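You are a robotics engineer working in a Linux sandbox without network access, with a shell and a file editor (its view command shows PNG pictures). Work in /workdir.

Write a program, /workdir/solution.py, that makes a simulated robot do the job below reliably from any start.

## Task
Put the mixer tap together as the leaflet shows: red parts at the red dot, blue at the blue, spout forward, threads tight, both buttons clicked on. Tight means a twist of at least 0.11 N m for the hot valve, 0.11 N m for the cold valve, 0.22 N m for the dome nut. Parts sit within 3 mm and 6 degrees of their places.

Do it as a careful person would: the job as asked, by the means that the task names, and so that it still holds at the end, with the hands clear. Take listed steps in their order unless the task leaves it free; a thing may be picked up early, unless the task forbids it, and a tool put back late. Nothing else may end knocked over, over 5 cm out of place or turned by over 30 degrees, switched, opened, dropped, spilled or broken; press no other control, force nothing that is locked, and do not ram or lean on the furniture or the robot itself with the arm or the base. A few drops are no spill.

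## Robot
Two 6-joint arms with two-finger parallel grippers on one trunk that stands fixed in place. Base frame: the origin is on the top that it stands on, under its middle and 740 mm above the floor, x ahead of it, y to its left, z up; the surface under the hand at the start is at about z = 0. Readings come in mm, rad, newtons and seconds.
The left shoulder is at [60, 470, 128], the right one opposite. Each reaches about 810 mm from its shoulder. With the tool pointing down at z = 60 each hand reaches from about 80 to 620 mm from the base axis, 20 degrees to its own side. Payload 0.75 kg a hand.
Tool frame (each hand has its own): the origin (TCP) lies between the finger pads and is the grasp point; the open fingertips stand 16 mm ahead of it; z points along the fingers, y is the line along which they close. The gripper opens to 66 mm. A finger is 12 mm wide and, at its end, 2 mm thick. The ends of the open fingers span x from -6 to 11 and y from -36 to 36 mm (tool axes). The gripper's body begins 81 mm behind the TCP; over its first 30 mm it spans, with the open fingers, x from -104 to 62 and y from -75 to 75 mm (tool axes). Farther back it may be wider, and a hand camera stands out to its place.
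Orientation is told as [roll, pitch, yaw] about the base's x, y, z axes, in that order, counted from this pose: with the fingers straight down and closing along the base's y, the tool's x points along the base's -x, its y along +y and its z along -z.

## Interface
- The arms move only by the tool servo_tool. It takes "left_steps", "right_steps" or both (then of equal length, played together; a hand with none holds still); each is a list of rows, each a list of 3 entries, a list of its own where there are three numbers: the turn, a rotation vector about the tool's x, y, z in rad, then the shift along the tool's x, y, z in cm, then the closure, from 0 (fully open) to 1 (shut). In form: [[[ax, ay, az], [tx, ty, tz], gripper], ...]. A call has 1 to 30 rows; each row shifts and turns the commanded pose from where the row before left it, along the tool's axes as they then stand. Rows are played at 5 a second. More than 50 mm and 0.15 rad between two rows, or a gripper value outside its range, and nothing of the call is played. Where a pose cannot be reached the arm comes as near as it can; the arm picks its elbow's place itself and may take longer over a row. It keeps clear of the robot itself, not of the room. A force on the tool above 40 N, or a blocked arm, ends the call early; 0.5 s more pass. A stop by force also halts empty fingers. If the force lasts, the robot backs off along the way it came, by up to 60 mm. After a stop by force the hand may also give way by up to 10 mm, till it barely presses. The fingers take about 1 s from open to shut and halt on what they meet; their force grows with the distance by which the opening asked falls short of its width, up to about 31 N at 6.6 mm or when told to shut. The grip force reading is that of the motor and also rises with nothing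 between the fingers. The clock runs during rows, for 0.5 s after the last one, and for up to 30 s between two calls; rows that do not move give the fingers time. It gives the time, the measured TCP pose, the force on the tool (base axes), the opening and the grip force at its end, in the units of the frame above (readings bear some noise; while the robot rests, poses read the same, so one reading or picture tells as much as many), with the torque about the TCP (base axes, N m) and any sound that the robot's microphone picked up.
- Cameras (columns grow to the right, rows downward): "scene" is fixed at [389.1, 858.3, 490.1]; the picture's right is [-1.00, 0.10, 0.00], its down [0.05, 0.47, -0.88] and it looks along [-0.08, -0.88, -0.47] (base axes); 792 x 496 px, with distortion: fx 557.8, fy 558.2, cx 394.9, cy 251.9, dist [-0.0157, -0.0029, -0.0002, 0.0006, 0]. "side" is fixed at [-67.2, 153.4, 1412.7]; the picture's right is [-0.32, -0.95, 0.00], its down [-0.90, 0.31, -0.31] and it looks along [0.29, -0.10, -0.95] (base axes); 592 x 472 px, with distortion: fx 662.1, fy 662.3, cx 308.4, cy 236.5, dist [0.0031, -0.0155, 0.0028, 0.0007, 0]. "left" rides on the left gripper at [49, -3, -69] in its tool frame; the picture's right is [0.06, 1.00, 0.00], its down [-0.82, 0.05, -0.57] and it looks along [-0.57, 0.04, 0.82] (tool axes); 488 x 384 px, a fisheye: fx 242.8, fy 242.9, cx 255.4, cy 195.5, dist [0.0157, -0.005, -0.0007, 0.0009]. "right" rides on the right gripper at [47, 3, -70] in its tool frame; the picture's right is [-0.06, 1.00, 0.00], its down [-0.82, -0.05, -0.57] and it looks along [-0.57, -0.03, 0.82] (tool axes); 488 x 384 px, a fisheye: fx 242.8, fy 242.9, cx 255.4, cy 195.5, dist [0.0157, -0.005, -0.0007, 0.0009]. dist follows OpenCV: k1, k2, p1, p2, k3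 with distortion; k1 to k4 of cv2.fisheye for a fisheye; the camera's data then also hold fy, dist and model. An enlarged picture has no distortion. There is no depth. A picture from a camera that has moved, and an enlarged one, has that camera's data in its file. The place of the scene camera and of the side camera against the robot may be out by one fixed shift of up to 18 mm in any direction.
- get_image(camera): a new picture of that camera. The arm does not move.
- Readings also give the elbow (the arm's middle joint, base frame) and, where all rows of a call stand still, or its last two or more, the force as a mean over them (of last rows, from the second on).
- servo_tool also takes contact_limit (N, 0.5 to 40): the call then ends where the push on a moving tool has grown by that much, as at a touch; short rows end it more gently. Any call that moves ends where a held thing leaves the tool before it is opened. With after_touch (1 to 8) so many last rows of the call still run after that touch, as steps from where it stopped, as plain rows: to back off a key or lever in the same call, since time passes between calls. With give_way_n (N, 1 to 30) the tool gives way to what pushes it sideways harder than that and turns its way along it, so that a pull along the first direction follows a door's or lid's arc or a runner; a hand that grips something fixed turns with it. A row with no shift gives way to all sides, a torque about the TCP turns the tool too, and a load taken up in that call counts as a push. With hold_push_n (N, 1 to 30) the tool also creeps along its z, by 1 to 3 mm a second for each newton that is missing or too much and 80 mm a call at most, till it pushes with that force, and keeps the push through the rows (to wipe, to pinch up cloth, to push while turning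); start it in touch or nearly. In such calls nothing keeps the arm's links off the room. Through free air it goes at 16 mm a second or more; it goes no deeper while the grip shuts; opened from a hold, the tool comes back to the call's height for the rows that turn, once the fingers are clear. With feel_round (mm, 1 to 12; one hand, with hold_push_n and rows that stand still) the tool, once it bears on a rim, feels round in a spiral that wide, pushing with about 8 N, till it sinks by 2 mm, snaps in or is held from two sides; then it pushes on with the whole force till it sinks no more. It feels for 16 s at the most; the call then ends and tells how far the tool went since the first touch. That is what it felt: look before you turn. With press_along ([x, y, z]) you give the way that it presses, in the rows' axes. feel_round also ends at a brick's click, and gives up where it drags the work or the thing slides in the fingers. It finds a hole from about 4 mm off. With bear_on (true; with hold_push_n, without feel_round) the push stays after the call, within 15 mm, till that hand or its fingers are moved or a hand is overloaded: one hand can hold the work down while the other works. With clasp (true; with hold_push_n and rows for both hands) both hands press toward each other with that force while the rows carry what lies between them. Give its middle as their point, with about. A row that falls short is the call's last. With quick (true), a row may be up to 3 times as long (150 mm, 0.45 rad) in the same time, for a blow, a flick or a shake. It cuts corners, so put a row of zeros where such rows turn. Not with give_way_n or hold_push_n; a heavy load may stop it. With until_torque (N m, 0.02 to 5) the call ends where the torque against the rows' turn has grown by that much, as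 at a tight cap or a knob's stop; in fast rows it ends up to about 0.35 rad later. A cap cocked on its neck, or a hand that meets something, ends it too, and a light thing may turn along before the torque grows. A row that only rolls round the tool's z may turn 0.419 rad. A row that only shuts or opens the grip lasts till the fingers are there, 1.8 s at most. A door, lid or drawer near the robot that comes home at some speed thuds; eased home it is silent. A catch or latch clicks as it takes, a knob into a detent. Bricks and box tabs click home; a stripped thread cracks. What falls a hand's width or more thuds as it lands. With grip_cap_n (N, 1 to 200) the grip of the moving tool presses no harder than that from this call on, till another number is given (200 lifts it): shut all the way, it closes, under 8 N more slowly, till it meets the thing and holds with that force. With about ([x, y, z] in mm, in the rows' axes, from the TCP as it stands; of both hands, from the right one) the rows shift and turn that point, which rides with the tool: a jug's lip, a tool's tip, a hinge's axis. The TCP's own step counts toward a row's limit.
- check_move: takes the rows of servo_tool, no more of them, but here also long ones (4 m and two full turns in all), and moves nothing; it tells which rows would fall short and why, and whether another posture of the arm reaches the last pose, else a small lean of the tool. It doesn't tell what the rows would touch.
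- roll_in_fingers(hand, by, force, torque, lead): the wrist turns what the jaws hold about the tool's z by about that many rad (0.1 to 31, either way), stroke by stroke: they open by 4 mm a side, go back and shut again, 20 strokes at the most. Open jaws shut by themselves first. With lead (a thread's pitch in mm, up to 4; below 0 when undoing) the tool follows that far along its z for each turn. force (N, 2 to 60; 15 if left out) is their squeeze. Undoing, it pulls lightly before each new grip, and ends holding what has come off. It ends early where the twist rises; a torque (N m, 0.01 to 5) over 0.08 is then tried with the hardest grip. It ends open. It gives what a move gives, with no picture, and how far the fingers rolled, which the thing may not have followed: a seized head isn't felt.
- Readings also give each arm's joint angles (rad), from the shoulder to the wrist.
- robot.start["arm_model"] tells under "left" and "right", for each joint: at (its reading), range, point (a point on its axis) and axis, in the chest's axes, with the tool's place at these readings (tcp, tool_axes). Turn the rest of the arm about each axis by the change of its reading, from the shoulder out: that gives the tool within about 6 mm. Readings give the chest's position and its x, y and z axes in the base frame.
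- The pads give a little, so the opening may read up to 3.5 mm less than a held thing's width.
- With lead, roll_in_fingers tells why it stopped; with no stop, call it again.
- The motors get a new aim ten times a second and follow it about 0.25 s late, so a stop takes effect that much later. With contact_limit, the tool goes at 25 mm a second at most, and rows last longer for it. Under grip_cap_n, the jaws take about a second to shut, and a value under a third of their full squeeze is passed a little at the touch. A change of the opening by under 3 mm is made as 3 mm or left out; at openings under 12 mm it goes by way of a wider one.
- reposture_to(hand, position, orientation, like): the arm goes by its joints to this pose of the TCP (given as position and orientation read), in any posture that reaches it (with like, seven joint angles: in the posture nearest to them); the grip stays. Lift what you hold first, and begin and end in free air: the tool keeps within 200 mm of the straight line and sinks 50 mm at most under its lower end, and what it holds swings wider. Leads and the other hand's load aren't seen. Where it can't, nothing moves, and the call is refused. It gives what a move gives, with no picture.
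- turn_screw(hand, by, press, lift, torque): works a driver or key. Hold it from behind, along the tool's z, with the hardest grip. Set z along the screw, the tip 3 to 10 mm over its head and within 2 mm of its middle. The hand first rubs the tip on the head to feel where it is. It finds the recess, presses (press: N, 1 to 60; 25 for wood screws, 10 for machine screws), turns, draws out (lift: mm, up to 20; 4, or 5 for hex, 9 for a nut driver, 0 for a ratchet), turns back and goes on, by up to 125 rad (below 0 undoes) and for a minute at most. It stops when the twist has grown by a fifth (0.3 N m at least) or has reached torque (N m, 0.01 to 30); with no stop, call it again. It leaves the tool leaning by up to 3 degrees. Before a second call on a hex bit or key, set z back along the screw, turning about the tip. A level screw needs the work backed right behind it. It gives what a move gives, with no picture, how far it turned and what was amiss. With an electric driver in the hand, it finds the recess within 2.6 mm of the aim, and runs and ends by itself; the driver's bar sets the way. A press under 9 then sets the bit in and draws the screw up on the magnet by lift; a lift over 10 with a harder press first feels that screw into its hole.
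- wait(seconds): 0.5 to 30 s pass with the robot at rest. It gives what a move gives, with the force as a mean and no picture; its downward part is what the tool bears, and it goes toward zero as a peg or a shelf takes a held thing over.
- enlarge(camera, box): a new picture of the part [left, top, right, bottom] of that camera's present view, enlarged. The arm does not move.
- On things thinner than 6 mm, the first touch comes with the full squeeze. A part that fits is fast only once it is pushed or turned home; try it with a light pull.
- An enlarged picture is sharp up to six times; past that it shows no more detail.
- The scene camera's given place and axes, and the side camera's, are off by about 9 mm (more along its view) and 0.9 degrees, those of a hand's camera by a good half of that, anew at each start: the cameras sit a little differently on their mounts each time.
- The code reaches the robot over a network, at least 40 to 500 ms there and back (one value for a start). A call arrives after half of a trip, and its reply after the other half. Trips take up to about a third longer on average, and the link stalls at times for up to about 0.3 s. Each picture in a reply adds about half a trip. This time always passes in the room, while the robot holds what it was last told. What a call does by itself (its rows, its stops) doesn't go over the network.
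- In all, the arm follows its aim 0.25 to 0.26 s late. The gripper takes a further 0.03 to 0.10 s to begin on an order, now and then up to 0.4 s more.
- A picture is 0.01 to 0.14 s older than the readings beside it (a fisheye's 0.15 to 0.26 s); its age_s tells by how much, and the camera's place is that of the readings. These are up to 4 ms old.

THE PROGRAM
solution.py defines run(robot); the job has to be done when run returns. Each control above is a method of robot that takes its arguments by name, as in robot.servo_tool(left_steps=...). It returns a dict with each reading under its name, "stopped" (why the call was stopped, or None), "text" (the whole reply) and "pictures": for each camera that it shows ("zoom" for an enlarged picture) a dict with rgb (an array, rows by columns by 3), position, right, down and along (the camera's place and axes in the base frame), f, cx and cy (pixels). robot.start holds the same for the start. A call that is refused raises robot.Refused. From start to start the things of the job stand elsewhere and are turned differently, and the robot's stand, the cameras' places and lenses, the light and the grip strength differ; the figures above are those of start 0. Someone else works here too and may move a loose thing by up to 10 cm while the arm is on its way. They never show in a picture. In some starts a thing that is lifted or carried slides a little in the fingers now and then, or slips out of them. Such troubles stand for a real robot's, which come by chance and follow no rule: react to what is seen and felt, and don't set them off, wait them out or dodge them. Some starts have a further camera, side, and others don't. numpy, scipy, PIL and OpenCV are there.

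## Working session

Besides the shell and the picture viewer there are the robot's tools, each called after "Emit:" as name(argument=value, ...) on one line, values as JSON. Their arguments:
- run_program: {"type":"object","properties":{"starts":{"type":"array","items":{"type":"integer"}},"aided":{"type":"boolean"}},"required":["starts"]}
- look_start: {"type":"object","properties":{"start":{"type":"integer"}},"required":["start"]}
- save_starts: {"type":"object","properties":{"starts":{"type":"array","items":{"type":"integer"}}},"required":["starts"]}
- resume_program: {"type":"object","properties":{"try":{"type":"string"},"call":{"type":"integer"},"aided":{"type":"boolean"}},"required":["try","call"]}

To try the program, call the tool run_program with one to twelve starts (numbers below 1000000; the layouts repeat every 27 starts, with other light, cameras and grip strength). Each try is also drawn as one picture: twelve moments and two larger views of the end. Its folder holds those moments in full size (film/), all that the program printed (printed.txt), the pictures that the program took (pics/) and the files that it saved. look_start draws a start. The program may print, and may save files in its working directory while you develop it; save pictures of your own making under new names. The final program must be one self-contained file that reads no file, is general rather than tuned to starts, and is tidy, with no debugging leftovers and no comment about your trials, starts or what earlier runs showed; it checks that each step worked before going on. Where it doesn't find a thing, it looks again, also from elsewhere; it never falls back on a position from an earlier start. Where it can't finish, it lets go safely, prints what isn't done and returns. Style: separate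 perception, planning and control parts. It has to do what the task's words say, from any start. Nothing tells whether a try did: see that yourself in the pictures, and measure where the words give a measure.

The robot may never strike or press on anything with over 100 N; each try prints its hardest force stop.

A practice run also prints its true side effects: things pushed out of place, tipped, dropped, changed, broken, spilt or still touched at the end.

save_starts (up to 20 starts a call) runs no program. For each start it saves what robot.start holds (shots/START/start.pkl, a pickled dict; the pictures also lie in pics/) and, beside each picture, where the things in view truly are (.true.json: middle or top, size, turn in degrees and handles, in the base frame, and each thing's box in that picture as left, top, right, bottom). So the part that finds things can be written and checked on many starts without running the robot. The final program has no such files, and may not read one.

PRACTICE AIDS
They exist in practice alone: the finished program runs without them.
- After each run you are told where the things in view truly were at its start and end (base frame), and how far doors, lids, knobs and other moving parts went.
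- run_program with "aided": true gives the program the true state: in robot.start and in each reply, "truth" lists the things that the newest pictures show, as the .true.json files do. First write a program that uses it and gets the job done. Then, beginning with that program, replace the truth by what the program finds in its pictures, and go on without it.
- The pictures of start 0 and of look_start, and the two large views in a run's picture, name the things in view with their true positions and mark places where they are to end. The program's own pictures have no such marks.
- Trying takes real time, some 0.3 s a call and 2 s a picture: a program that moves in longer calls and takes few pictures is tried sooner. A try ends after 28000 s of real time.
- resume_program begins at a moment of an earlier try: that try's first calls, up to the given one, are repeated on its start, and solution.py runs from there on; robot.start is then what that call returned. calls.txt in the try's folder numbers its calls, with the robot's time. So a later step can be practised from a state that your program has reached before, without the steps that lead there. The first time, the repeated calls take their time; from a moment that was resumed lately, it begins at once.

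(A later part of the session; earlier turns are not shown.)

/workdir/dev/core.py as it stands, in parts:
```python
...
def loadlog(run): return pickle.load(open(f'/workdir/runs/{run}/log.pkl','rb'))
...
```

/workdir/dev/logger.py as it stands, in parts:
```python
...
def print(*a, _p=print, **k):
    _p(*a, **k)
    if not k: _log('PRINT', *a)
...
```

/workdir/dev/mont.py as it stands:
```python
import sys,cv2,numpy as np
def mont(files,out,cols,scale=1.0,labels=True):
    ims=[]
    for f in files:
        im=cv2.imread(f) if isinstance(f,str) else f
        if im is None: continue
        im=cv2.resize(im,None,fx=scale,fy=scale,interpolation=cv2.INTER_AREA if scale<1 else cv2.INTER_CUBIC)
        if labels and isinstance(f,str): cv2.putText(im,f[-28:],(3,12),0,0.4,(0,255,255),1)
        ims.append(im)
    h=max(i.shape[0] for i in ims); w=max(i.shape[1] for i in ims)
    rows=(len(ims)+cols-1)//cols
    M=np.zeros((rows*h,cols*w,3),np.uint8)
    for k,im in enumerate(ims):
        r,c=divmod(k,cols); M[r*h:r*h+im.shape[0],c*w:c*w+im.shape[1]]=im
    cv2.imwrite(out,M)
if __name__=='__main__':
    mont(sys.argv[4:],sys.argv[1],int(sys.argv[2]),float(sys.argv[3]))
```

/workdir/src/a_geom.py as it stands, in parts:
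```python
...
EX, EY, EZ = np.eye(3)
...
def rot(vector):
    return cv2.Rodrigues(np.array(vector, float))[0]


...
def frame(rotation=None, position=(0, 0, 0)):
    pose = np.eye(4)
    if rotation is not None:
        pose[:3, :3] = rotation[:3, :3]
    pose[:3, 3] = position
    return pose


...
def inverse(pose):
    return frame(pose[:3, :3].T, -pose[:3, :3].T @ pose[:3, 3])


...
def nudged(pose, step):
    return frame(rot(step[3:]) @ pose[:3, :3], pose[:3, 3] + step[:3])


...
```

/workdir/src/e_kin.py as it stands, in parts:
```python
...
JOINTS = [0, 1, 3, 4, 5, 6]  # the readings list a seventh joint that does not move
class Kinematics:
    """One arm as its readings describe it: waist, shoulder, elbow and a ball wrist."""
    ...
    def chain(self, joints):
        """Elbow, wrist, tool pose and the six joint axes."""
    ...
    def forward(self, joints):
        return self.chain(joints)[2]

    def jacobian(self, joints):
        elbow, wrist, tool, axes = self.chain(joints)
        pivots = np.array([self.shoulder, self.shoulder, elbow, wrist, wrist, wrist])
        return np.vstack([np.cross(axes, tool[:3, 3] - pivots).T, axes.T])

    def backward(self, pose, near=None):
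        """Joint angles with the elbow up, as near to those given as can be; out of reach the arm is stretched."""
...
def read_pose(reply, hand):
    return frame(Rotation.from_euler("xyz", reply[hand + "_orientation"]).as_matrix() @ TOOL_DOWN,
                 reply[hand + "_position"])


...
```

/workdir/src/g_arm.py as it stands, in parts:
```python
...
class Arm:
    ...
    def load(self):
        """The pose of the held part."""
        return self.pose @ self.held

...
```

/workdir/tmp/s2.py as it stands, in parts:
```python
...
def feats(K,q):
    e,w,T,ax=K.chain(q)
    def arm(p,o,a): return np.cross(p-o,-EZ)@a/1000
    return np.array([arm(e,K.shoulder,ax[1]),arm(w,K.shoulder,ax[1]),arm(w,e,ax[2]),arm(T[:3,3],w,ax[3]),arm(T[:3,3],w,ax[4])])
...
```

```bash
cd /workdir; sed -n 216,385p runs/025_start2/log.txt | cut -c1-150
```

```text
[354 543s]    fit ring 0.72 241 [ 0.3 -0.4 -0.8  3.   1.2 -0. ]
[354 543s]   in hand l w37.6 F[0.4, -1.3, 1.9] lie [ 0.1  0.1 67.4] tilt 3.2 yaw -164
[354 543s]   trim [ 0.1 -0.1] l w37.6 F[0.4, -1.3, 1.9] lie [ 0.1  0.1 67.4] tilt 3.2 yaw -164
[356 546s]    fit ring 0.89 186 [-0.2  0.6  0.   0.4  0.1 -0. ]
[356 546s]   in hand l w37.6 F[0.1, -2.3, 2.7] lie [ 0.1 -1.  48.6] tilt 3.7 yaw -165
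[358 550s]   push 2.0 l w37.6 F[-2.2, 4.5, 0.5] lie [0.8 0.1 0.9] tilt 0.2 yaw -164
[360 552s]   grip 52 l w51.6 F[-1.3, 0.3, 0.6]
[363 554s]    tap 0.73 784 [-0.5  0.3  0.6  0.   0.   0. ] at [239.9  30.    1.5]
[363 554s]    fit ring 0.75 150 [-0.1  0.8  0.9  0.3  1.1 -2.2]
[363 554s]   on tap lower glide ring [ 0.6 -0.5  0.9] tilt 1.2 yaw -166
[363 554s] ===== install spout real 579
[363 554s]  pick spout right at [ 370.  -338.5    4.4] tilt 2 hold (33, 4.5) lean -10 open 56
[366 565s]    fit spout 0.76 328 [-3.5  2.2  0.8  1.5  1.8  0.9]
[368 567s]   trim [-0.4 -0.5] r w56.0 F[0.2, 0.9, 0.1]
[370 570s]   grip 0 r w39.6 F[4.6, 0.8, 8.7]
[370 570s]   closed off by [-1.2  2.6  0.2  0.1  0.1  0.7]
[371 572s] == offer  spout real 591
[375 580s]    tap 0.71 352 [ 0.   3.2 -0.5 -0.1 -0.  -0.2] at [240.   33.2   1. ]
[375 580s]    fit spout 0.77 247 [ 0.3 -0.3  1.  -0.9  0.3 -0.1]
[375 580s]   in hand r w39.6 F[-4.3, -11.0, -7.7] lie [-9.   2.2 92.8] tilt 0.9 yaw -0
[379 583s]    tap 0.72 329 [ 0.4  0.4 -1.5  0.1 -0.2  0.2] at [240.3  33.5  -0.5]
[379 583s]    fit spout 0.74 239 [-0.2  0.1 -1.  -0.2  0.3  0.1]
[379 583s]   in hand r w39.6 F[1.9, 2.7, 0.9] lie [ 1.6  0.3 61.8] tilt 0.6 yaw 0
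[380 585s]   trim [-0.1  0.3] r w39.6 F[-1.1, -2.5, -2.2] lie [-0.4  0.1 60. ] tilt 0.7 yaw 0
[382 586s]    fit spout 0.76 239 [ 0.2 -0.   1.  -0.2  0.1  0. ]
[382 586s]   in hand r w39.6 F[2.5, 6.4, 1.7] lie [ 0.2 -0.9 50.3] tilt 0.7 yaw 0
[384 591s]   push 2.0 r w39.6 F[-1.6, -6.6, -4.4] lie [-0.3 -0.7  1.8] tilt 0.3 yaw -0
[386 594s]   grip 52 r w51.6 F[0.1, 3.2, 0.7]
[389 596s]    tap 0.74 643 [-0.9 -1.   1.9 -0.2  0.5  0.2] at [239.4  32.5   1.4]
[389 596s]    fit spout 0.66 267 [-0.1 -1.5  1.7 -3.5 -0.8  0.4]
[389 596s]   on tap spout [-1.1  1.   1.7] tilt 3.6 yaw 0
[389 596s] ===== install upper glide ring real 621
[389 596s]  pick upper glide ring right at [ 434.7 -287.4   15.8] tilt 0 hold (2.3, 3.8) lean -10 open 56
[391 601s]    fit ring 0.90 324 [-2.6 -1.5 -1.1  0.1  0.3  0. ]
[393 603s]   trim [-0.3  0.2] r w55.6 F[0.4, -0.3, 1.0]
[395 606s]   grip 0 r w38.8 F[1.4, -1.1, 6.6]
[395 606s]   closed off by [ 0.5  2.6  0.2  0.  -0.2  0.5]
[396 607s] == offer  upper glide ring real 629
[399 613s]    tap 0.74 458 [-0.9  0.3  0.3 -0.2  0.  -0. ] at [238.5  32.8   1.7]
[399 613s]    fit ring 0.71 230 [-0.3  1.6  0.4  0.4 -0.1 -0. ]
[399 613s]   in hand r w38.8 F[-3.5, -11.2, -4.3] lie [-5.3 -1.7 54.7] tilt 1.4 yaw -91
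[403 616s]    tap 0.65 376 [-0.2 -0.4 -0.6  0.   0.  -0.1] at [238.2  32.4   1.1]
[403 616s]    fit ring 0.79 255 [-0.2 -0.4 -0.1 -0.4  0.1  0. ]
[403 616s]   in hand r w38.8 F[4.0, 9.9, 2.5] lie [-0.1 -0.3 23. ] tilt 0.5 yaw -89
[403 616s]   trim [-0.3 -0.1] r w38.8 F[4.0, 9.9, 2.5] lie [-0.1 -0.3 23. ] tilt 0.5 yaw -89
[405 618s]    fit ring 0.80 146 [-0.2  0.1  0.4 -1.3  0.2  0.1]
[405 618s]   in hand r w38.8 F[1.0, 3.5, 3.3] lie [-0.4 -0.   6.8] tilt 1.6 yaw -89
[407 621s]   push 2.0 r w38.8 F[-1.6, -1.7, -1.6] lie [ 0.1 -0.3  3.4] tilt 0.4 yaw -90
[409 623s]   grip 52 r w51.8 F[0.5, 2.8, 1.9]
[412 625s]    tap 0.70 602 [ 0.1 -0.1  0.8  0.  -0.1  0.1] at [238.3  32.3   1.9]
[412 625s]    fit ring 0.82 171 [ 0.4 -0.6  2.2 -2.4 -1.5 -0.3]
[412 625s]   on tap upper glide ring [-0.7  0.1  2.2] tilt 2.8 yaw -90
[412 625s] ===== install dome nut real 652
[412 625s]  pick dome nut left at [441.1 450.1   7.8] tilt 0 hold (20, 8) lean 0 open 56
[415 634s]    fit nut 0.85 244 [-0.8 -0.2 -2.8  0.   0.2 -0.7]
[419 638s]   trim [-1.2 -0.2] l w55.6 F[-3.2, 0.2, 1.5]
[421 640s]   grip 0 l w38.0 F[-1.2, -0.3, 5.3]
[421 640s]   closed off by [ 1.6 -1.  -2.7  0.1  0.1  0.1]
[422 642s] == offer  dome nut real 663
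[425 648s]    tap 0.71 759 [ 1.6 -2.1 -0.4  0.2 -0.2 -0.1] at [239.9  30.2   1.5]
[425 648s]    fit nut 0.79 226 [ 0.  -0.6  0.4  0.5 -0.5  0. ]
[425 648s]   in hand l w38.0 F[-3.4, 7.8, -5.0] lie [ 2.4  1.9 52.4] tilt 1.2 yaw 165
[429 651s]    tap 0.74 702 [ 0.2 -0.1 -0.4 -0.1  0.1 -0. ] at [240.1  30.1   1.2]
[429 651s]    fit nut 0.78 220 [ 0.3  0.1 -0.2 -0.1 -0.1  0. ]
[429 651s]   in hand l w38.0 F[1.0, -1.7, 2.2] lie [-0.1 -0.3 19. ] tilt 0.4 yaw 164
[429 651s]   trim [-0.3 -0.1] l w38.0 F[1.0, -1.7, 2.2] lie [-0.1 -0.3 19. ] tilt 0.4 yaw 164
[431 654s]    fit nut 0.85 242 [-0.4 -0.   0.  -0.1  0.4 -0. ]
[431 654s]   in hand l w38.0 F[1.3, -4.6, 12.3] lie [-0.3  0.4  5.4] tilt 0.2 yaw 164
[433 656s]   push 2.0 l w38.0 F[-0.9, 0.2, -1.9] lie [-0.3  0.4  5.5] tilt 0.2 yaw 164
[435 658s]   grip 52 l w52.0 F[-1.0, 2.1, -2.5]
[438 659s]    tap 0.71 649 [ 0.1  0.2  0.5 -0.1 -0.   0. ] at [240.2  30.2   1.7]
[438 659s]    fit nut 0.82 236 [ 0.1  0.2  5.1  0.5 -0.3  0.2]
[438 659s]   on tap dome nut [ 0.1 -0.2  5.1] tilt 0.6 yaw 164
[438 659s] == screw dome nut real 691
[440 665s]    fit nut 0.84 248 [-2.   3.9 -0.2 -0.2  0.4  0.6]
[442 668s]   roll 0.00 wrist -2.41 twist -0.06 T -0.03 z 165.5 w 56.0
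[443 668s]    fit nut 0.88 256 [ 0.  -0.4 -0.1 -0.1  0.1  0.2]
[444 669s]   trim [-0.4  0.4] l w56.0 F[3.6, -10.4, 1.7]
[445 670s]   grip 0 l w39.2 F[3.8, -9.9, 0.8]
[446 671s]   push 2.0 l w39.2 F[2.7, -8.0, 6.0]
[447 676s]   roll 5.12 wrist 2.70 twist 0.00 T 0.06 z 154.0 w 39.2
[449 678s]   grip 54 l w54.2 F[2.8, -6.0, 1.2]
[451 681s]    fit nut 0.88 251 [ 1.4  2.8 -0.1  0.2 -0.4 -0.1]
[457 686s]   trim [-0.6 -0. ] l w54.2 F[0.0, 1.0, -0.1]
[458 688s]   grip 0 l w39.2 F[1.2, -2.1, 1.8]
[459 689s]   push 2.0 l w39.2 F[0.5, -0.9, -0.1]
[461 700s]   roll 5.23 wrist 2.69 twist 0.01 T 0.06 z 154.9 w 39.2
[463 702s]   grip 54 l w54.0 F[-0.4, 0.1, -2.9]
[465 706s]    fit nut 0.89 258 [ 1.1  1.3 -0.6  0.2 -0.5 -0.8]
[470 710s]   trim [-0.4 -0.1] l w54.0 F[-1.5, 2.4, 0.6]
[471 712s]   grip 0 l w39.0 F[-1.0, 2.3, 2.9]
[472 713s]   push 2.0 l w39.0 F[-2.2, 4.7, -2.9]
[474 725s]   roll 5.22 wrist 2.69 twist 0.04 T 0.06 z 154.4 w 38.8
[476 726s]   grip 54 l w54.0 F[-2.2, 5.0, -3.2]
[478 730s]    fit nut 0.87 255 [ 0.4  2.2 -0.5 -0.   0.1 -0.5]
[482 733s]   trim [0.2 0.1] l w54.0 F[3.5, -5.8, 2.1]
[483 734s]   grip 0 l w38.8 F[2.3, -4.5, 0.9]
[484 736s]   push 2.0 l w38.8 F[2.9, -9.0, 7.0]
[486 746s] STOPPED stopped in row 11 (left hand): the torque grew by the amount asked; the commanded pose is now the me
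[486 746s]   roll 5.24 wrist 1.34 twist -0.07 T -0.46 z 150.8 w 38.0
[487 747s]   roll 0.03 wrist 1.34 twist 0.20 T -0.22 z 150.7 w 38.0
[488 748s]   roll 0.03 wrist 1.33 twist 0.49 T 0.05 z 150.6 w 38.0
[490 750s]   grip 54 l w54.0 F[-2.4, 6.2, -2.8]
[493 751s]    tap 0.73 534 [-1.5 -0.5  0.3 -0.1 -0.2  0. ] at [238.7  29.7   2. ]
[493 751s]    fit nut 0.83 244 [-0.5 -0.4  0.4 -0.4 -0.1  0.1]
[493 751s]   on tap dome nut [0.  0.6 0.4] tilt 0.4 yaw 130
[493 751s] == aim_spout real 852
[496 755s]    tap 0.70 840 [ 1.1  1.6 -0.5  0.3  0.2  0. ] at [239.9  31.3   1.5]
[496 755s]    fit spout 0.66 126 [-0.2 -0.3  0.1 -0.   0.3 -3.2]
[496 755s]   spout heading -3.2
[499 761s]   trim [-0.1 -0.3] l w33.0 F[-0.4, 0.4, 1.5]
[501 764s]   grip 0 l w17.2 F[0.1, -0.1, 4.7]
[501 764s]   closed off by [-1.  -0.3 -0.5 -0.   0.3 -0.2]
[505 768s]   grip 29 l w29.2 F[-0.7, -0.9, 0.1]
[509 773s]    tap 0.70 801 [-0.3  0.3 -0.6  0.3  0.1  0. ] at [239.5  31.6   0.9]
[509 773s]    fit spout 0.69 138 [-2.6  2.6  0.5 -0.1  0.8  3.7]
[509 773s]   spout heading 0.5
[509 773s] ===== install hot shroud real 882
[509 773s]  pick hot shroud left at [335.  456.2   7.9] tilt 0 hold (16, 7) lean 0 open 54
[511 780s]    fit shroud 0.81 261 [-0.2 -0.7 -1.9 -0.1 -0.1  2.7]
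[515 784s]   trim [ 0.  -0.2] l w54.0 F[-3.9, -0.5, 0.4]
[517 787s]   grip 0 l w0.0 F[-3.3, -0.1, 0.0]
[517 787s] PRINT Trying again: the fingers did not close on it
[517 787s] == recover real 893
[519 789s]   grip 10 l w10.0 F[5.1, -0.2, -1.6]
[520 790s] ===== install hot shroud real 896
[520 790s]  pick hot shroud left at [334.8 455.5   5.9] tilt 0 hold (16, 7) lean 0 open 54
[522 792s]    fit shroud 0.82 263 [10.7  2.1  1.7  0.1 -0.1 -5.5]
[522 792s] PRINT Trying again: the hot shroud lies otherwise than was planned for
[522 792s] == recover real 898
[524 794s]   grip 54 l w53.6 F[5.7, -0.2, 0.1]
[525 796s] ===== install hot shroud real 901
[525 796s]  pick hot shroud left at [345.5 457.6   7.6] tilt 0 hold (16, 7) lean 0 open 54
[527 798s]    fit shroud 0.82 265 [-0.5  0.2 -1.6 -0.   0.2  3.7]
[528 799s]   trim [-0.2  0.5] l w53.6 F[0.9, -0.1, 2.3]
[530 802s]   grip 0 l w35.8 F[2.3, 0.5, 6.6]
[530 802s]   closed off by [ 0.2 -0.7 -3.  -0.2  0.  -0.1]
[531 804s] == offer  hot shroud real 909
[534 810s]    tap 0.67 663 [ 0.1 -0.3  0.5 -0.2 -0.1 -0.1] at [239.6  31.4   1.4]
[534 810s]    fit shroud 0.81 247 [ 1.  -1.8 -0.3  0.2  0.  -0. ]
[534 810s]   in hand l w35.6 F[-4.5, 7.8, -3.1] lie [-15.9   9.3  66.9] tilt 0.4 yaw -179
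[538 813s]    tap 0.66 445 [ 0.  -0.  -0.5  0.  -0.1  0. ] at [239.6  31.3   1. ]
[538 813s]    fit shroud 0.77 204 [-1.7  1.6  0.1 11.3 12.   1.1]
[538 813s]   in hand l w35.2 F[5.9, -8.9, -0.3] lie [-5.   0.8 35. ] tilt 16.0 yaw 178
[543 818s]   trim [-0.8 -0.3] l w35.2 F[9.7, -13.6, 0.0] lie [ 7.5  0.2 34.3] tilt 19.2 yaw 178
[545 820s]    fit shroud 0.81 219 [ 0.4 -0.3  0.  -2.  -3.  -0.5]
[545 820s]   in hand l w35.2 F[1.9, -4.3, 10.0] lie [ 5.7  0.4 26.7] tilt 14.9 yaw 178
[549 823s]    tap 0.68 450 [ 0.1  0.2  0.1  0.3 -0.   0.1] at [239.8  31.6   1.1]
[549 823s]    fit shroud 0.78 215 [ 0.7 -0.  -0.  -0.6 -0.7 -0.1]
[549 823s]   in hand l w35.2 F[1.4, -1.7, 1.5] lie [ 0.7  0.3 35.8] tilt 1.2 yaw -179
[550 825s]   trim [ 0.3 -0.4] l w35.2 F[1.8, -1.6, 2.0] lie [-0.1 -0.1 35.2] tilt 1.5 yaw -179
[552 826s]    fit shroud 0.80 207 [-0.  -0.2 -0.1  0.1 -0.1 -0. ]
[552 826s]   in hand l w35.2 F[1.6, -2.3, 2.5] lie [ 0.  -0.7 21.7] tilt 1.7 yaw 179
[554 830s]   push 4.0 l w35.2 F[0.6, -1.1, 10.5] lie [-0.3  0.3 -1. ] tilt 0.3 yaw 179
[556 832s]   grip 50 l w50.0 F[1.5, -1.4, -0.1]
[559 833s]    tap 0.63 429 [-0.5  0.1  1.3 -0.2  0.3 -0.1] at [239.3  31.7   2.3]
[559 833s]    fit shroud 0.77 222 [-0.5  0.8 -0.9  0.1 -0.1 -3. ]
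[559 833s]   on tap hot shroud [ 1.  -0.1 -0.9] tilt 0.2 yaw 176
[559 833s] ===== install cold shroud real 968
[559 833s]  pick cold shroud right at [ 351.8 -241.     7.7] tilt 0 hold (16, 7) lean 0 open 54
[562 843s]    fit shroud 0.92 297 [-2.7  1.2 -0.9  0.  -0.  -0.2]
[564 845s]   trim [-0.1 -0.7] r w54.8 F[1.6, -0.2, 1.7]
[567 849s]   grip 0 r w35.8 F[1.0, 0.8, 7.8]
[567 849s]   closed off by [-0.   1.2 -1.5  0.1 -0.3  0. ]
[568 850s] == offer  cold shroud real 981
[571 855s]    tap 0.67 376 [-1.4  1.8 -0.5 -0.5  0.2  0.3] at [237.9  33.5   1.8]
[571 855s]    fit shroud 0.76 240 [-0.8  0.5  0.5 -0.1  0.3  0. ]
[571 855s]   in hand r w35.8 F[-2.2, -8.6, -3.4] lie [-4.8  4.1 79.2] tilt 0.7 yaw -135
[575 859s]    tap 0.64 322 [ 0.  -0.1 -0.4 -0.   0.  -0. ] at [238.   33.4   1.5]
[575 859s]    fit shroud 0.78 248 [ 0.2 -0.6  0.1  0.1 -0.2  0. ]
```

```bash
cd /workdir; cat > tmp/s3.py <<'E'
import sys; sys.path.insert(0,'/workdir/dev')
from core import *
from scipy.optimize import least_squares
def series(run, start):
    d=loadlog(run); st=pickle.load(open(f'/workdir/shots/{start}/start.pkl','rb'))
    out=[]
    for h in ('left','right'):
        K=Kinematics(st,h); cmd=read_pose(st,h); L=[]; why='start'; anchor=cmd
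        for n,kw,r in d['calls']:
            if h+'_steps' not in kw: continue
            for a,t,g in kw[h+'_steps']:
                cmd=cmd@frame(rot(np.array(a)),np.array(t)*10)
            q=K.backward(read_pose(r,h),np.array(r[h+'_joint angles'])[JOINTS])
            if r['stopped']:
                out.append((run,h,K,L,why,anchor)); L=[]; why=f"{n} {r['stopped'][:40]}"
                anchor=cmd=read_pose(r,h)
            tau=-K.jacobian(q).T@np.r_[np.array(r[h+'_force'])/1000,r[h+'_ft_torque']]
            e,w,T,ax=K.chain(q)
            arm=lambda p,o,a: np.cross(p-o,-EZ)@a/1000
            f=np.array([arm(e,K.shoulder,ax[1]),arm(w,K.shoulder,ax[1]),arm(w,e,ax[2]),arm(T[:3,3],w,ax[3]),arm(T[:3,3],w,ax[4])])
            L.append((n,cmd,q,tau,f))
        out.append((run,h,K,L,why,anchor))
    return [o for o in out if len(o[3])>=3]
for run,start in (('025_start2',2),('025_start10',10),('025_start19',19)):
    S=series(run,start)
    for h in ('left','right'):
        segs=[s for s in S if s[1]==h]
        segs=[(*s[:3],s[3][:120],*s[4:]) for s in segs]
        def res(x,show=False):
            c,g=x[:6],x[6:13]; out=[]
            for k,(run,h,K,L,why,A) in enumerate(segs):
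                D=nudged(A,x[13+6*k:19+6*k])@inverse(A); R=[]
                for n,cmd,q,tau,f in L:
                    sag=np.array([0,g[0]*f[0]+g[1]*f[1]+g[5]*f[4],g[2]*f[2]+g[6]*f[4],g[3]*f[3],g[4]*f[4],0])
                    R.append((K.backward(D@cmd,q)-q)*1000-c*tau-sag)
                out+=R
                if show: print('  ',why,len(L),'D',x[13+6*k:19+6*k]*[1,1,1,1e3,1e3,1e3],'rms',np.sqrt(np.mean(np.square(R),0)),'first',R[0].round())
            return np.concatenate(out)
        x=least_squares(res,np.zeros(13+6*len(segs)),loss='soft_l1',f_scale=3,max_nfev=12,x_scale=np.r_[np.ones(13),np.tile([1,1,1,.003,.003,.003],len(segs))]).x
        print(run,h,'stiff',1000/x[:6],'sag',x[6:13]); res(x,True)
E
timeout 570 python tmp/s3.py
```

```text
025_start2 left stiff [172.89 269.89 312.53 105.97 964.35  13.89] sag [  1.92 -29.45 -24.75 -48.57 -13.32 -41.91  -3.51]
   start 84 D [ -0.07  -0.12   7.06 -13.01  -9.65  -2.59] rms [11.2   9.81  4.45  4.14  4.34  4.16] first [ 2. -9. -4.  0.  2. -6.]
   155 stopped in row 14 (left hand): the torqu 50 D [ 0.58 -2.29  2.72 -7.35 -7.13 16.66] rms [3.68 9.48 6.4  3.02 6.06 5.11] first [ 4. 10.  2. -2. -3. 10.]
   242 stopped in row 5 (left hand): the torque 120 D [ -0.81  -1.72   9.11 -21.54  -2.18   6.43] rms [2.75 9.4  6.53 2.98 5.61 4.89] first [ 1. -2.  6.  2. -2.  7.]
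   486 stopped in row 11 (left hand): the torqu 120 D [  0.46  -1.68   8.52 -14.13  -4.73  52.74] rms [ 4.14 10.48  6.01  3.44  7.28  5.84] first [ 1.  3. -5.  0.  2. 21.]
025_start2 right stiff [    456.06     302.26     327.61     136.19 -323159.92      20.74] sag [ 17.22 -32.27 -19.37 -40.57 -22.86  76.14 -45.14]
   start 48 D [ -0.69  -0.17   9.28  17.67 -14.58   1.45] rms [3.5  7.87 5.31 4.65 5.19 6.75] first [ 4. -8.  6.  1. -3.  6.]
   266 stopped in row 2 (right hand): the torqu 120 D [ 0.29  2.71  7.99 22.56  2.03 13.61] rms [2.65 9.04 7.18 3.66 5.87 5.04] first [ -3.   1.  -2.   7.   0. -15.]
025_start10 left stiff [  102.86   411.76   290.81    77.47 -1611.43    25.67] sag [ 38.1  -50.97 -19.49 -21.2  -12.36  25.51 -31.83]
   start 25 D [ -1.81   1.52   9.49 -21.   -12.1   -0.24] rms [4.07 9.73 3.93 3.24 4.34 2.74] first [  4. -19.  -2.   5.  -3.  -2.]
   79 stopped in row 17 (left hand): the arm w 25 D [  6.39  -1.83  12.01 -20.94 -17.08  -8.05] rms [13.23  8.42  6.09  3.52  4.85  4.97] first [  0.   6.  -2.   1.   2. -13.]
   110 stopped in row 5 (left hand): the held t 71 D [  1.11   0.14   4.63   0.51 -18.44  -6.47] rms [ 4.76 11.06  7.97  4.43  6.66  4.74] first [ 5. -0. -0. -3.  1. -4.]
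025_start10 right stiff [  371.68   157.38   293.98   109.72 -1665.85    10.74] sag [-14.22 -33.48 -27.96 -12.44  -1.94 -58.95 -14.63]
   start 56 D [  0.49   0.84   3.92   9.45 -10.76   3.24] rms [ 3.31 12.87  4.09  3.04  5.58  5.67] first [ 1. -2.  8. -0. -3. -0.]
   190 stopped in row 14 (right hand): the torq 18 D [  0.7    1.78  10.81  18.05 -11.42  24.48] rms [ 1.98 11.17  4.68  3.26  3.7   3.76] first [ 1. -7. -5.  1.  1. -6.]
   215 stopped in row 2 (right hand): the torqu 69 D [ 1.4   1.62  8.9  12.98 -9.87 22.64] rms [2.25 7.67 4.37 3.15 4.58 3.95] first [-0.  4. -4. -2.  4. -4.]
   299 stopped in row 6 (right hand): the torqu 120 D [ 0.71  2.2   9.7  19.07 -7.16 25.02] rms [2.32 8.07 5.26 3.18 4.52 3.19] first [ 1.  1.  2. -1.  2. -1.]
025_start19 left stiff [ 110.81  448.92  406.3    88.05 5251.25   13.48] sag [  -6.68  -32.66  -21.61  -36.17  -26.06 -196.55   -0.72]
   start 28 D [ -0.7    0.76   7.69 -16.1  -11.35   2.39] rms [4.3  9.78 5.59 2.67 5.04 4.78] first [-2. -3. -1. -1. -2.  2.]
   92 stopped in row 14 (left hand): the arm w 92 D [  5.61   0.48   8.02 -16.13 -10.57  -1.6 ] rms [7.85 7.1  6.07 3.52 5.3  4.88] first [-8.  4.  4. -1. -2. -5.]
   207 stopped in row 6 (left hand): the torque 60 D [  0.59  -1.89   6.86 -15.03  -7.7   19.84] rms [3.52 6.91 3.89 2.91 5.03 5.57] first [ 1.  6. -5.  2.  1.  5.]
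   323 stopped in row 20 (left hand): the torqu 120 D [  0.57  -1.36   9.12 -22.98  -6.12  19.05] rms [ 2.96 10.49  7.69  3.17  6.93  4.33] first [-1. -0.  6. -2. -3.  4.]
025_start19 right stiff [ 2507.85   264.54   231.75   164.96 -3135.45    17.15] sag [ -11.73  -40.05  -32.57  -51.9    19.7  -136.06  -49.57]
   start 94 D [  0.13  -0.12   6.95  12.98 -11.17   2.89] rms [ 3.3  10.36  6.07  4.43  5.59  5.02] first [-4.  4. -0.  0.  0. -3.]
```

```bash
cd /workdir; cat > tmp/s4.py <<'E'
import sys; sys.path.insert(0,'/workdir/tmp')
from s2 import *
S=[s for run,start in (('025_start2',2),('025_start10',10),('025_start19',19)) for s in series(run,start)]
S=[(*s[:3],[(n,c,q,dq,feats(s[2],q)) for n,c,q,dq in s[3][:40]],*s[4:]) for s in S if 'arm w' not in s[4]]
def sagof(f,g): return np.array([0,g[0]*f[0]+g[1]*f[1],g[2]*f[2],g[3]*f[3],g[4]*f[4],0])
def res(x,show=False):
    fr,g=x[:6],x[6:11]; out=[]
    for k,(run,h,K,L,why,A) in enumerate(S):
        q0=K.backward(A); q0=K.backward(A,q0); off=x[11+6*k:17+6*k]
        D=K.forward(q0+(sagof(feats(K,q0),g)+off)/1000)@inverse(A); R=[]
        for n,cmd,q,dq,f in L:
            R.append((K.backward(D@cmd,q)-q)*1000-fr*np.tanh(dq/0.01)-sagof(f,g))
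        out+=R; out.append(off*([1,.5,.7,1,1,1] if why=='start' else [.5,.3,.5,.5,.5,0]))
        if show: print(run,h,why[:30],len(L),'off',off.round(),'rms',np.sqrt(np.mean(np.square(R),0)))
    return np.concatenate(out)
x=least_squares(res,np.zeros(11+6*len(S)),loss='soft_l1',f_scale=4,max_nfev=12).x
print('friction',x[:6],'sag',x[6:11]); res(x,True)
E
timeout 570 python tmp/s4.py
```

```text
friction [ 2.54 11.31  8.64  3.13  3.73  2.97] sag [-31.28 -28.3  -27.12 -33.16 -15.16]
025_start2 left start 20 off [ 0.  3. -1. -1.  3. -1.] rms [2.57 5.62 4.13 2.2  3.05 3.08]
025_start2 left 155 stopped in row 14 (left ha 3 off [ 3. 11.  8.  0. -7. 22.] rms [ 3.64 10.49  2.55  4.32  1.88  6.14]
025_start2 left 242 stopped in row 5 (left han 14 off [ 0.  6.  3.  3. -3.  8.] rms [1.3  4.93 4.03 1.77 5.51 2.98]
025_start2 left 486 stopped in row 11 (left ha 40 off [ 0.  9. -1.  1. -1. 53.] rms [3.24 5.46 6.24 2.23 4.89 4.11]
025_start2 right start 22 off [ 1.  4. -2. -2.  2. -1.] rms [2.99 5.01 4.48 2.3  3.6  5.49]
025_start2 right 266 stopped in row 2 (right ha 40 off [ -2.   5.   3.   7.  -2. -18.] rms [4.01 4.7  6.71 2.74 4.48 5.04]
025_start10 left start 17 off [ 1.  1.  1. -0. -0.  1.] rms [1.24 4.04 3.22 2.08 3.13 2.04]
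025_start10 left 110 stopped in row 5 (left han 14 off [ 1. -1.  4. -3. -0. -3.] rms [4.03 5.23 8.04 2.68 5.56 2.41]
025_start10 right start 16 off [ 2.  4.  2. -2. -1.  0.] rms [3.38 3.59 3.23 2.23 1.81 4.23]
025_start10 right 215 stopped in row 2 (right ha 5 off [ -1.   7.  -3.   4.   4. -19.] rms [1.88 4.98 4.78 5.09 3.65 7.25]
025_start10 right 299 stopped in row 6 (right ha 30 off [ -0.   6.   1.  -1.   3. -25.] rms [1.79 5.11 4.78 2.36 4.76 2.79]
025_start19 left start 20 off [-1.  5. -1.  1.  1.  2.] rms [3.36 6.17 3.82 2.41 2.66 3.37]
025_start19 left 323 stopped in row 20 (left ha 15 off [ 0.  2.  6. -0. -4. 19.] rms [2.84 4.03 6.12 1.85 4.51 2.87]
025_start19 right start 31 off [-1.  6.  1.  1.  1. -2.] rms [3.54 5.3  8.42 3.59 5.19 3.99]
```

```bash
cd /workdir; grep -n "=====\|PRINT\|HEARD\|STOPPED\|on tap" runs/025_start10/log.txt | cut -c1-190; echo; grep -n "=====\|PRINT\|HEARD\|STOPPED\|on tap" runs/025_start19/log.txt | cut -c1-190
```

```text
19:[79 178s] STOPPED stopped in row 17 (left hand): the arm was blocked; the commanded pose is now the measured one
20:[79 178s] PRINT Trying again: stopped in row 17 (left hand): the arm was blocked; the commanded pose is now the measured one
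30:[100 209s] ===== install hot valve real 198
36:[110 228s] STOPPED stopped in row 5 (left hand): the held thing left the tool; the commanded pose is now the measured o
37:[110 228s] PRINT Trying again: stopped in row 5 (left hand): the held thing left the tool; the commanded pose is now the measured one
40:[113 232s] ===== install hot valve real 213
62:[144 277s]   on tap hot valve [ 0.4 -0.1  6. ] tilt 0.1 yaw -179
88:[190 374s] STOPPED stopped in row 14 (right hand): the torque grew by the amount asked; the commanded pose is now the m
94:[197 380s] PRINT Trying again: the tap body is not where it was
97:[203 396s] ===== install hot valve real 377
105:[215 421s] STOPPED stopped in row 2 (right hand): the torque grew by the amount asked; the commanded pose is now the me
112:[222 427s]   on tap hot valve [ 0.1 -0.6  0.3] tilt 0.3 yaw 144
113:[222 427s] ===== install cold valve real 407
133:[254 475s]   on tap cold valve [-0.7 -0.6  6.7] tilt 0.5 yaw 26
159:[299 563s] STOPPED stopped in row 6 (right hand): the torque grew by the amount asked; the commanded pose is now the me
166:[306 568s]   on tap cold valve [-0.2 -0.7  1.6] tilt 2.4 yaw 35
167:[306 568s] ===== install check valve real 553
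187:[336 610s]   on tap check valve [-0.  -0.1 -0.2] tilt 0.4 yaw -104
188:[336 610s] ===== install lower glide ring real 589
208:[364 654s]   on tap lower glide ring [-2.7  0.3  6.8] tilt 2.2 yaw -129
209:[364 654s] PRINT Trying again: the lower glide ring is not in its seat
212:[367 658s] ===== install lower glide ring real 631
232:[392 687s]   on tap lower glide ring [-1.3  0.6  5. ] tilt 2.6 yaw -125
233:[392 687s] PRINT Trying again: the lower glide ring is not in its seat
236:[395 691s] ===== install lower glide ring real 663
256:[422 725s]   on tap lower glide ring [-2.7  0.5  6.1] tilt 2.4 yaw -116
257:[422 725s] PRINT Trying again: the lower glide ring is not in its seat
260:[425 729s] ===== install lower glide ring real 702
280:[450 758s]   on tap lower glide ring [-1.9  1.1  4.6] tilt 0.9 yaw -108
281:[450 758s] PRINT Trying again: the lower glide ring is not in its seat
284:[453 762s] ===== install lower glide ring real 736
304:[483 799s]   on tap lower glide ring [-0.9  0.6  3.1] tilt 0.2 yaw -85
305:[483 799s] PRINT Trying again: the lower glide ring is not in its seat
308:[486 803s] ===== install lower glide ring real 782
328:[514 839s]   on tap lower glide ring [0.1 0.2 1. ] tilt 1.8 yaw -74
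329:[514 839s] ===== install spout real 827
349:[539 880s]   on tap spout [-0.8  0.5  0.3] tilt 3.2 yaw 1
350:[539 880s] ===== install upper glide ring real 875
370:[565 918s]   on tap upper glide ring [1.5 0.6 3.6] tilt 2.4 yaw -48
371:[565 918s] PRINT Trying again: the upper glide ring is not in its seat
374:[568 923s] ===== install upper glide ring real 920
394:[592 956s]   on tap upper glide ring [-1.2  0.4  4.1] tilt 3.3 yaw -81
395:[592 956s] PRINT Trying again: the upper glide ring is not in its seat
398:[595 960s] ===== install upper glide ring real 966
418:[621 987s]   on tap upper glide ring [-1.7  0.2  3.9] tilt 3.0 yaw -81
419:[621 987s] PRINT Trying again: the upper glide ring is not in its seat
422:[624 991s] ===== install upper glide ring real 1006
442:[646 1014s]   on tap upper glide ring [-1.6  0.2  4. ] tilt 3.3 yaw -98
443:[646 1014s] PRINT Trying again: the upper glide ring is not in its seat
446:[649 1018s] ===== install upper glide ring real 1041
466:[675 1044s]   on tap upper glide ring [-1.5  0.6  4.1] tilt 3.7 yaw -98
467:[675 1044s] PRINT Trying again: the upper glide ring is not in its seat
470:[678 1049s] ===== install upper glide ring real 1080
490:[702 1074s]   on tap upper glide ring [-1.1  0.2  4.2] tilt 3.2 yaw -83
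491:[702 1074s] PRINT Trying again: the upper glide ring is not in its seat
494:[705 1078s] ===== install upper glide ring real 1116
514:[729 1102s]   on tap upper glide ring [-1.7 -0.2  4.4] tilt 3.1 yaw -95
515:[729 1102s] PRINT Trying again: the upper glide ring is not in its seat
518:[732 1106s] ===== install upper glide ring real 1157
538:[757 1131s]   on tap upper glide ring [-1.5  0.5  4. ] tilt 3.4 yaw -112
539:[757 1131s] PRINT Giving up: the upper glide ring is not in its seat
542:[761 1141s] PRINT Not done: upper glide ring, dome nut, hot shroud, cold shroud, hot handle, cold handle, hot button, cold button
543:[761 1141s] PRINT calls 761 real 1199 s

26:[92 197s] STOPPED stopped in row 14 (left hand): the arm was blocked; the commanded pose is now the measured one
27:[92 197s] PRINT Trying again: stopped in row 14 (left hand): the arm was blocked; the commanded pose is now the measured one
37:[114 227s] PRINT Trying again: the tap body is not where it was
47:[134 252s] ===== install hot valve real 240
67:[164 290s]   on tap hot valve [-0.1 -0.5  6. ] tilt 0.5 yaw 102
93:[207 372s] STOPPED stopped in row 6 (left hand): the torque grew by the amount asked; the commanded pose is now the mea
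100:[214 377s]   on tap hot valve [0.4 0.1 1.2] tilt 0.6 yaw 108
101:[214 377s] ===== install cold valve real 376
133:[261 433s]   on tap cold valve [0.  0.3 6.5] tilt 0.1 yaw -93
165:[323 559s] STOPPED stopped in row 20 (left hand): the torque grew by the amount asked; the commanded pose is now the me
172:[330 565s]   on tap cold valve [0.  0.2 1.3] tilt 0.2 yaw 63
173:[330 565s] ===== install check valve real 574
193:[357 601s]   on tap check valve [ 0.1 -0.2  0.2] tilt 0.5 yaw 179
194:[357 601s] ===== install lower glide ring real 607
214:[384 638s]   on tap lower glide ring [ 1.8 -0.1  7.5] tilt 1.9 yaw -88
215:[384 638s] PRINT Trying again: the lower glide ring is not in its seat
218:[387 642s] ===== install lower glide ring real 644
238:[412 672s]   on tap lower glide ring [ 0.5 -0.4  0.9] tilt 2.2 yaw -91
239:[412 672s] ===== install spout real 676
259:[437 713s]   on tap spout [-0.5  0.1 -0.1] tilt 2.8 yaw 0
260:[437 713s] ===== install upper glide ring real 716
280:[462 744s]   on tap upper glide ring [-1.4  1.6  4.5] tilt 2.2 yaw -69
281:[462 744s] PRINT Trying again: the upper glide ring is not in its seat
284:[465 748s] ===== install upper glide ring real 757
304:[491 782s]   on tap upper glide ring [0.9 0.4 4.8] tilt 1.3 yaw -23
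305:[491 782s] PRINT Trying again: the upper glide ring is not in its seat
308:[494 785s] ===== install upper glide ring real 801
328:[523 813s]   on tap upper glide ring [0.5 0.1 4.5] tilt 0.6 yaw -51
329:[523 813s] PRINT Trying again: the upper glide ring is not in its seat
332:[526 817s] ===== install upper glide ring real 859
352:[554 843s]   on tap upper glide ring [2.2 0.5 5.4] tilt 0.4 yaw -57
353:[554 843s] PRINT Trying again: the upper glide ring is not in its seat
356:[557 847s] ===== install upper glide ring real 895
376:[582 871s]   on tap upper glide ring [1.6 0.8 4.4] tilt 0.9 yaw -80
377:[582 871s] PRINT Trying again: the upper glide ring is not in its seat
380:[585 875s] ===== install upper glide ring real 929
400:[611 901s]   on tap upper glide ring [1.6 0.5 5.1] tilt 0.7 yaw -99
401:[611 901s] PRINT Trying again: the upper glide ring is not in its seat
404:[614 905s] ===== install upper glide ring real 964
424:[638 928s]   on tap upper glide ring [1.7 0.6 4.1] tilt 0.7 yaw -124
425:[638 928s] PRINT Trying again: the upper glide ring is not in its seat
428:[641 932s] ===== install upper glide ring real 999
448:[670 960s]   on tap upper glide ring [1.5 0.8 4.7] tilt 0.9 yaw -140
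449:[670 960s] PRINT Giving up: the upper glide ring is not in its seat
452:[674 969s] PRINT Not done: upper glide ring, dome nut, hot shroud, cold shroud, hot handle, cold handle, hot button, cold button
453:[674 969s] PRINT calls 674 real 1040 s
```

```bash
cd /workdir; cat dev/mont.py; python - <<'E'
import sys; sys.path.insert(0,'dev')
from mont import mont
import cv2
fs=['runs/025_start10/fits/0364_ring.jpg','runs/025_start10/fits/0592_ring.jpg','runs/025_start19/fits/0384_ring.jpg','runs/025_start19/fits/0554_ring.jpg']
ims=[]
for f in fs:
    im=cv2.imread(f); h,w=im.shape[:2]; ims.append(cv2.resize(im,(600,int(600*h/w)))[:600]); 
ims=[cv2.copyMakeBorder(i,0,600-i.shape[0],0,0,0) for i in ims]
import numpy as np
cv2.imwrite('tmp/m.png',np.vstack([np.hstack(ims[:2]),np.hstack(ims[2:])]))
E
```

```text
import sys,cv2,numpy as np
def mont(files,out,cols,scale=1.0,labels=True):
    ims=[]
    for f in files:
        im=cv2.imread(f) if isinstance(f,str) else f
        if im is None: continue
        im=cv2.resize(im,None,fx=scale,fy=scale,interpolation=cv2.INTER_AREA if scale<1 else cv2.INTER_CUBIC)
        if labels and isinstance(f,str): cv2.putText(im,f[-28:],(3,12),0,0.4,(0,255,255),1)
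        ims.append(im)
    h=max(i.shape[0] for i in ims); w=max(i.shape[1] for i in ims)
    rows=(len(ims)+cols-1)//cols
    M=np.zeros((rows*h,cols*w,3),np.uint8)
    for k,im in enumerate(ims):
        r,c=divmod(k,cols); M[r*h:r*h+im.shape[0],c*w:c*w+im.shape[1]]=im
    cv2.imwrite(out,M)
if __name__=='__main__':
    mont(sys.argv[4:],sys.argv[1],int(sys.argv[2]),float(sys.argv[3]))
```

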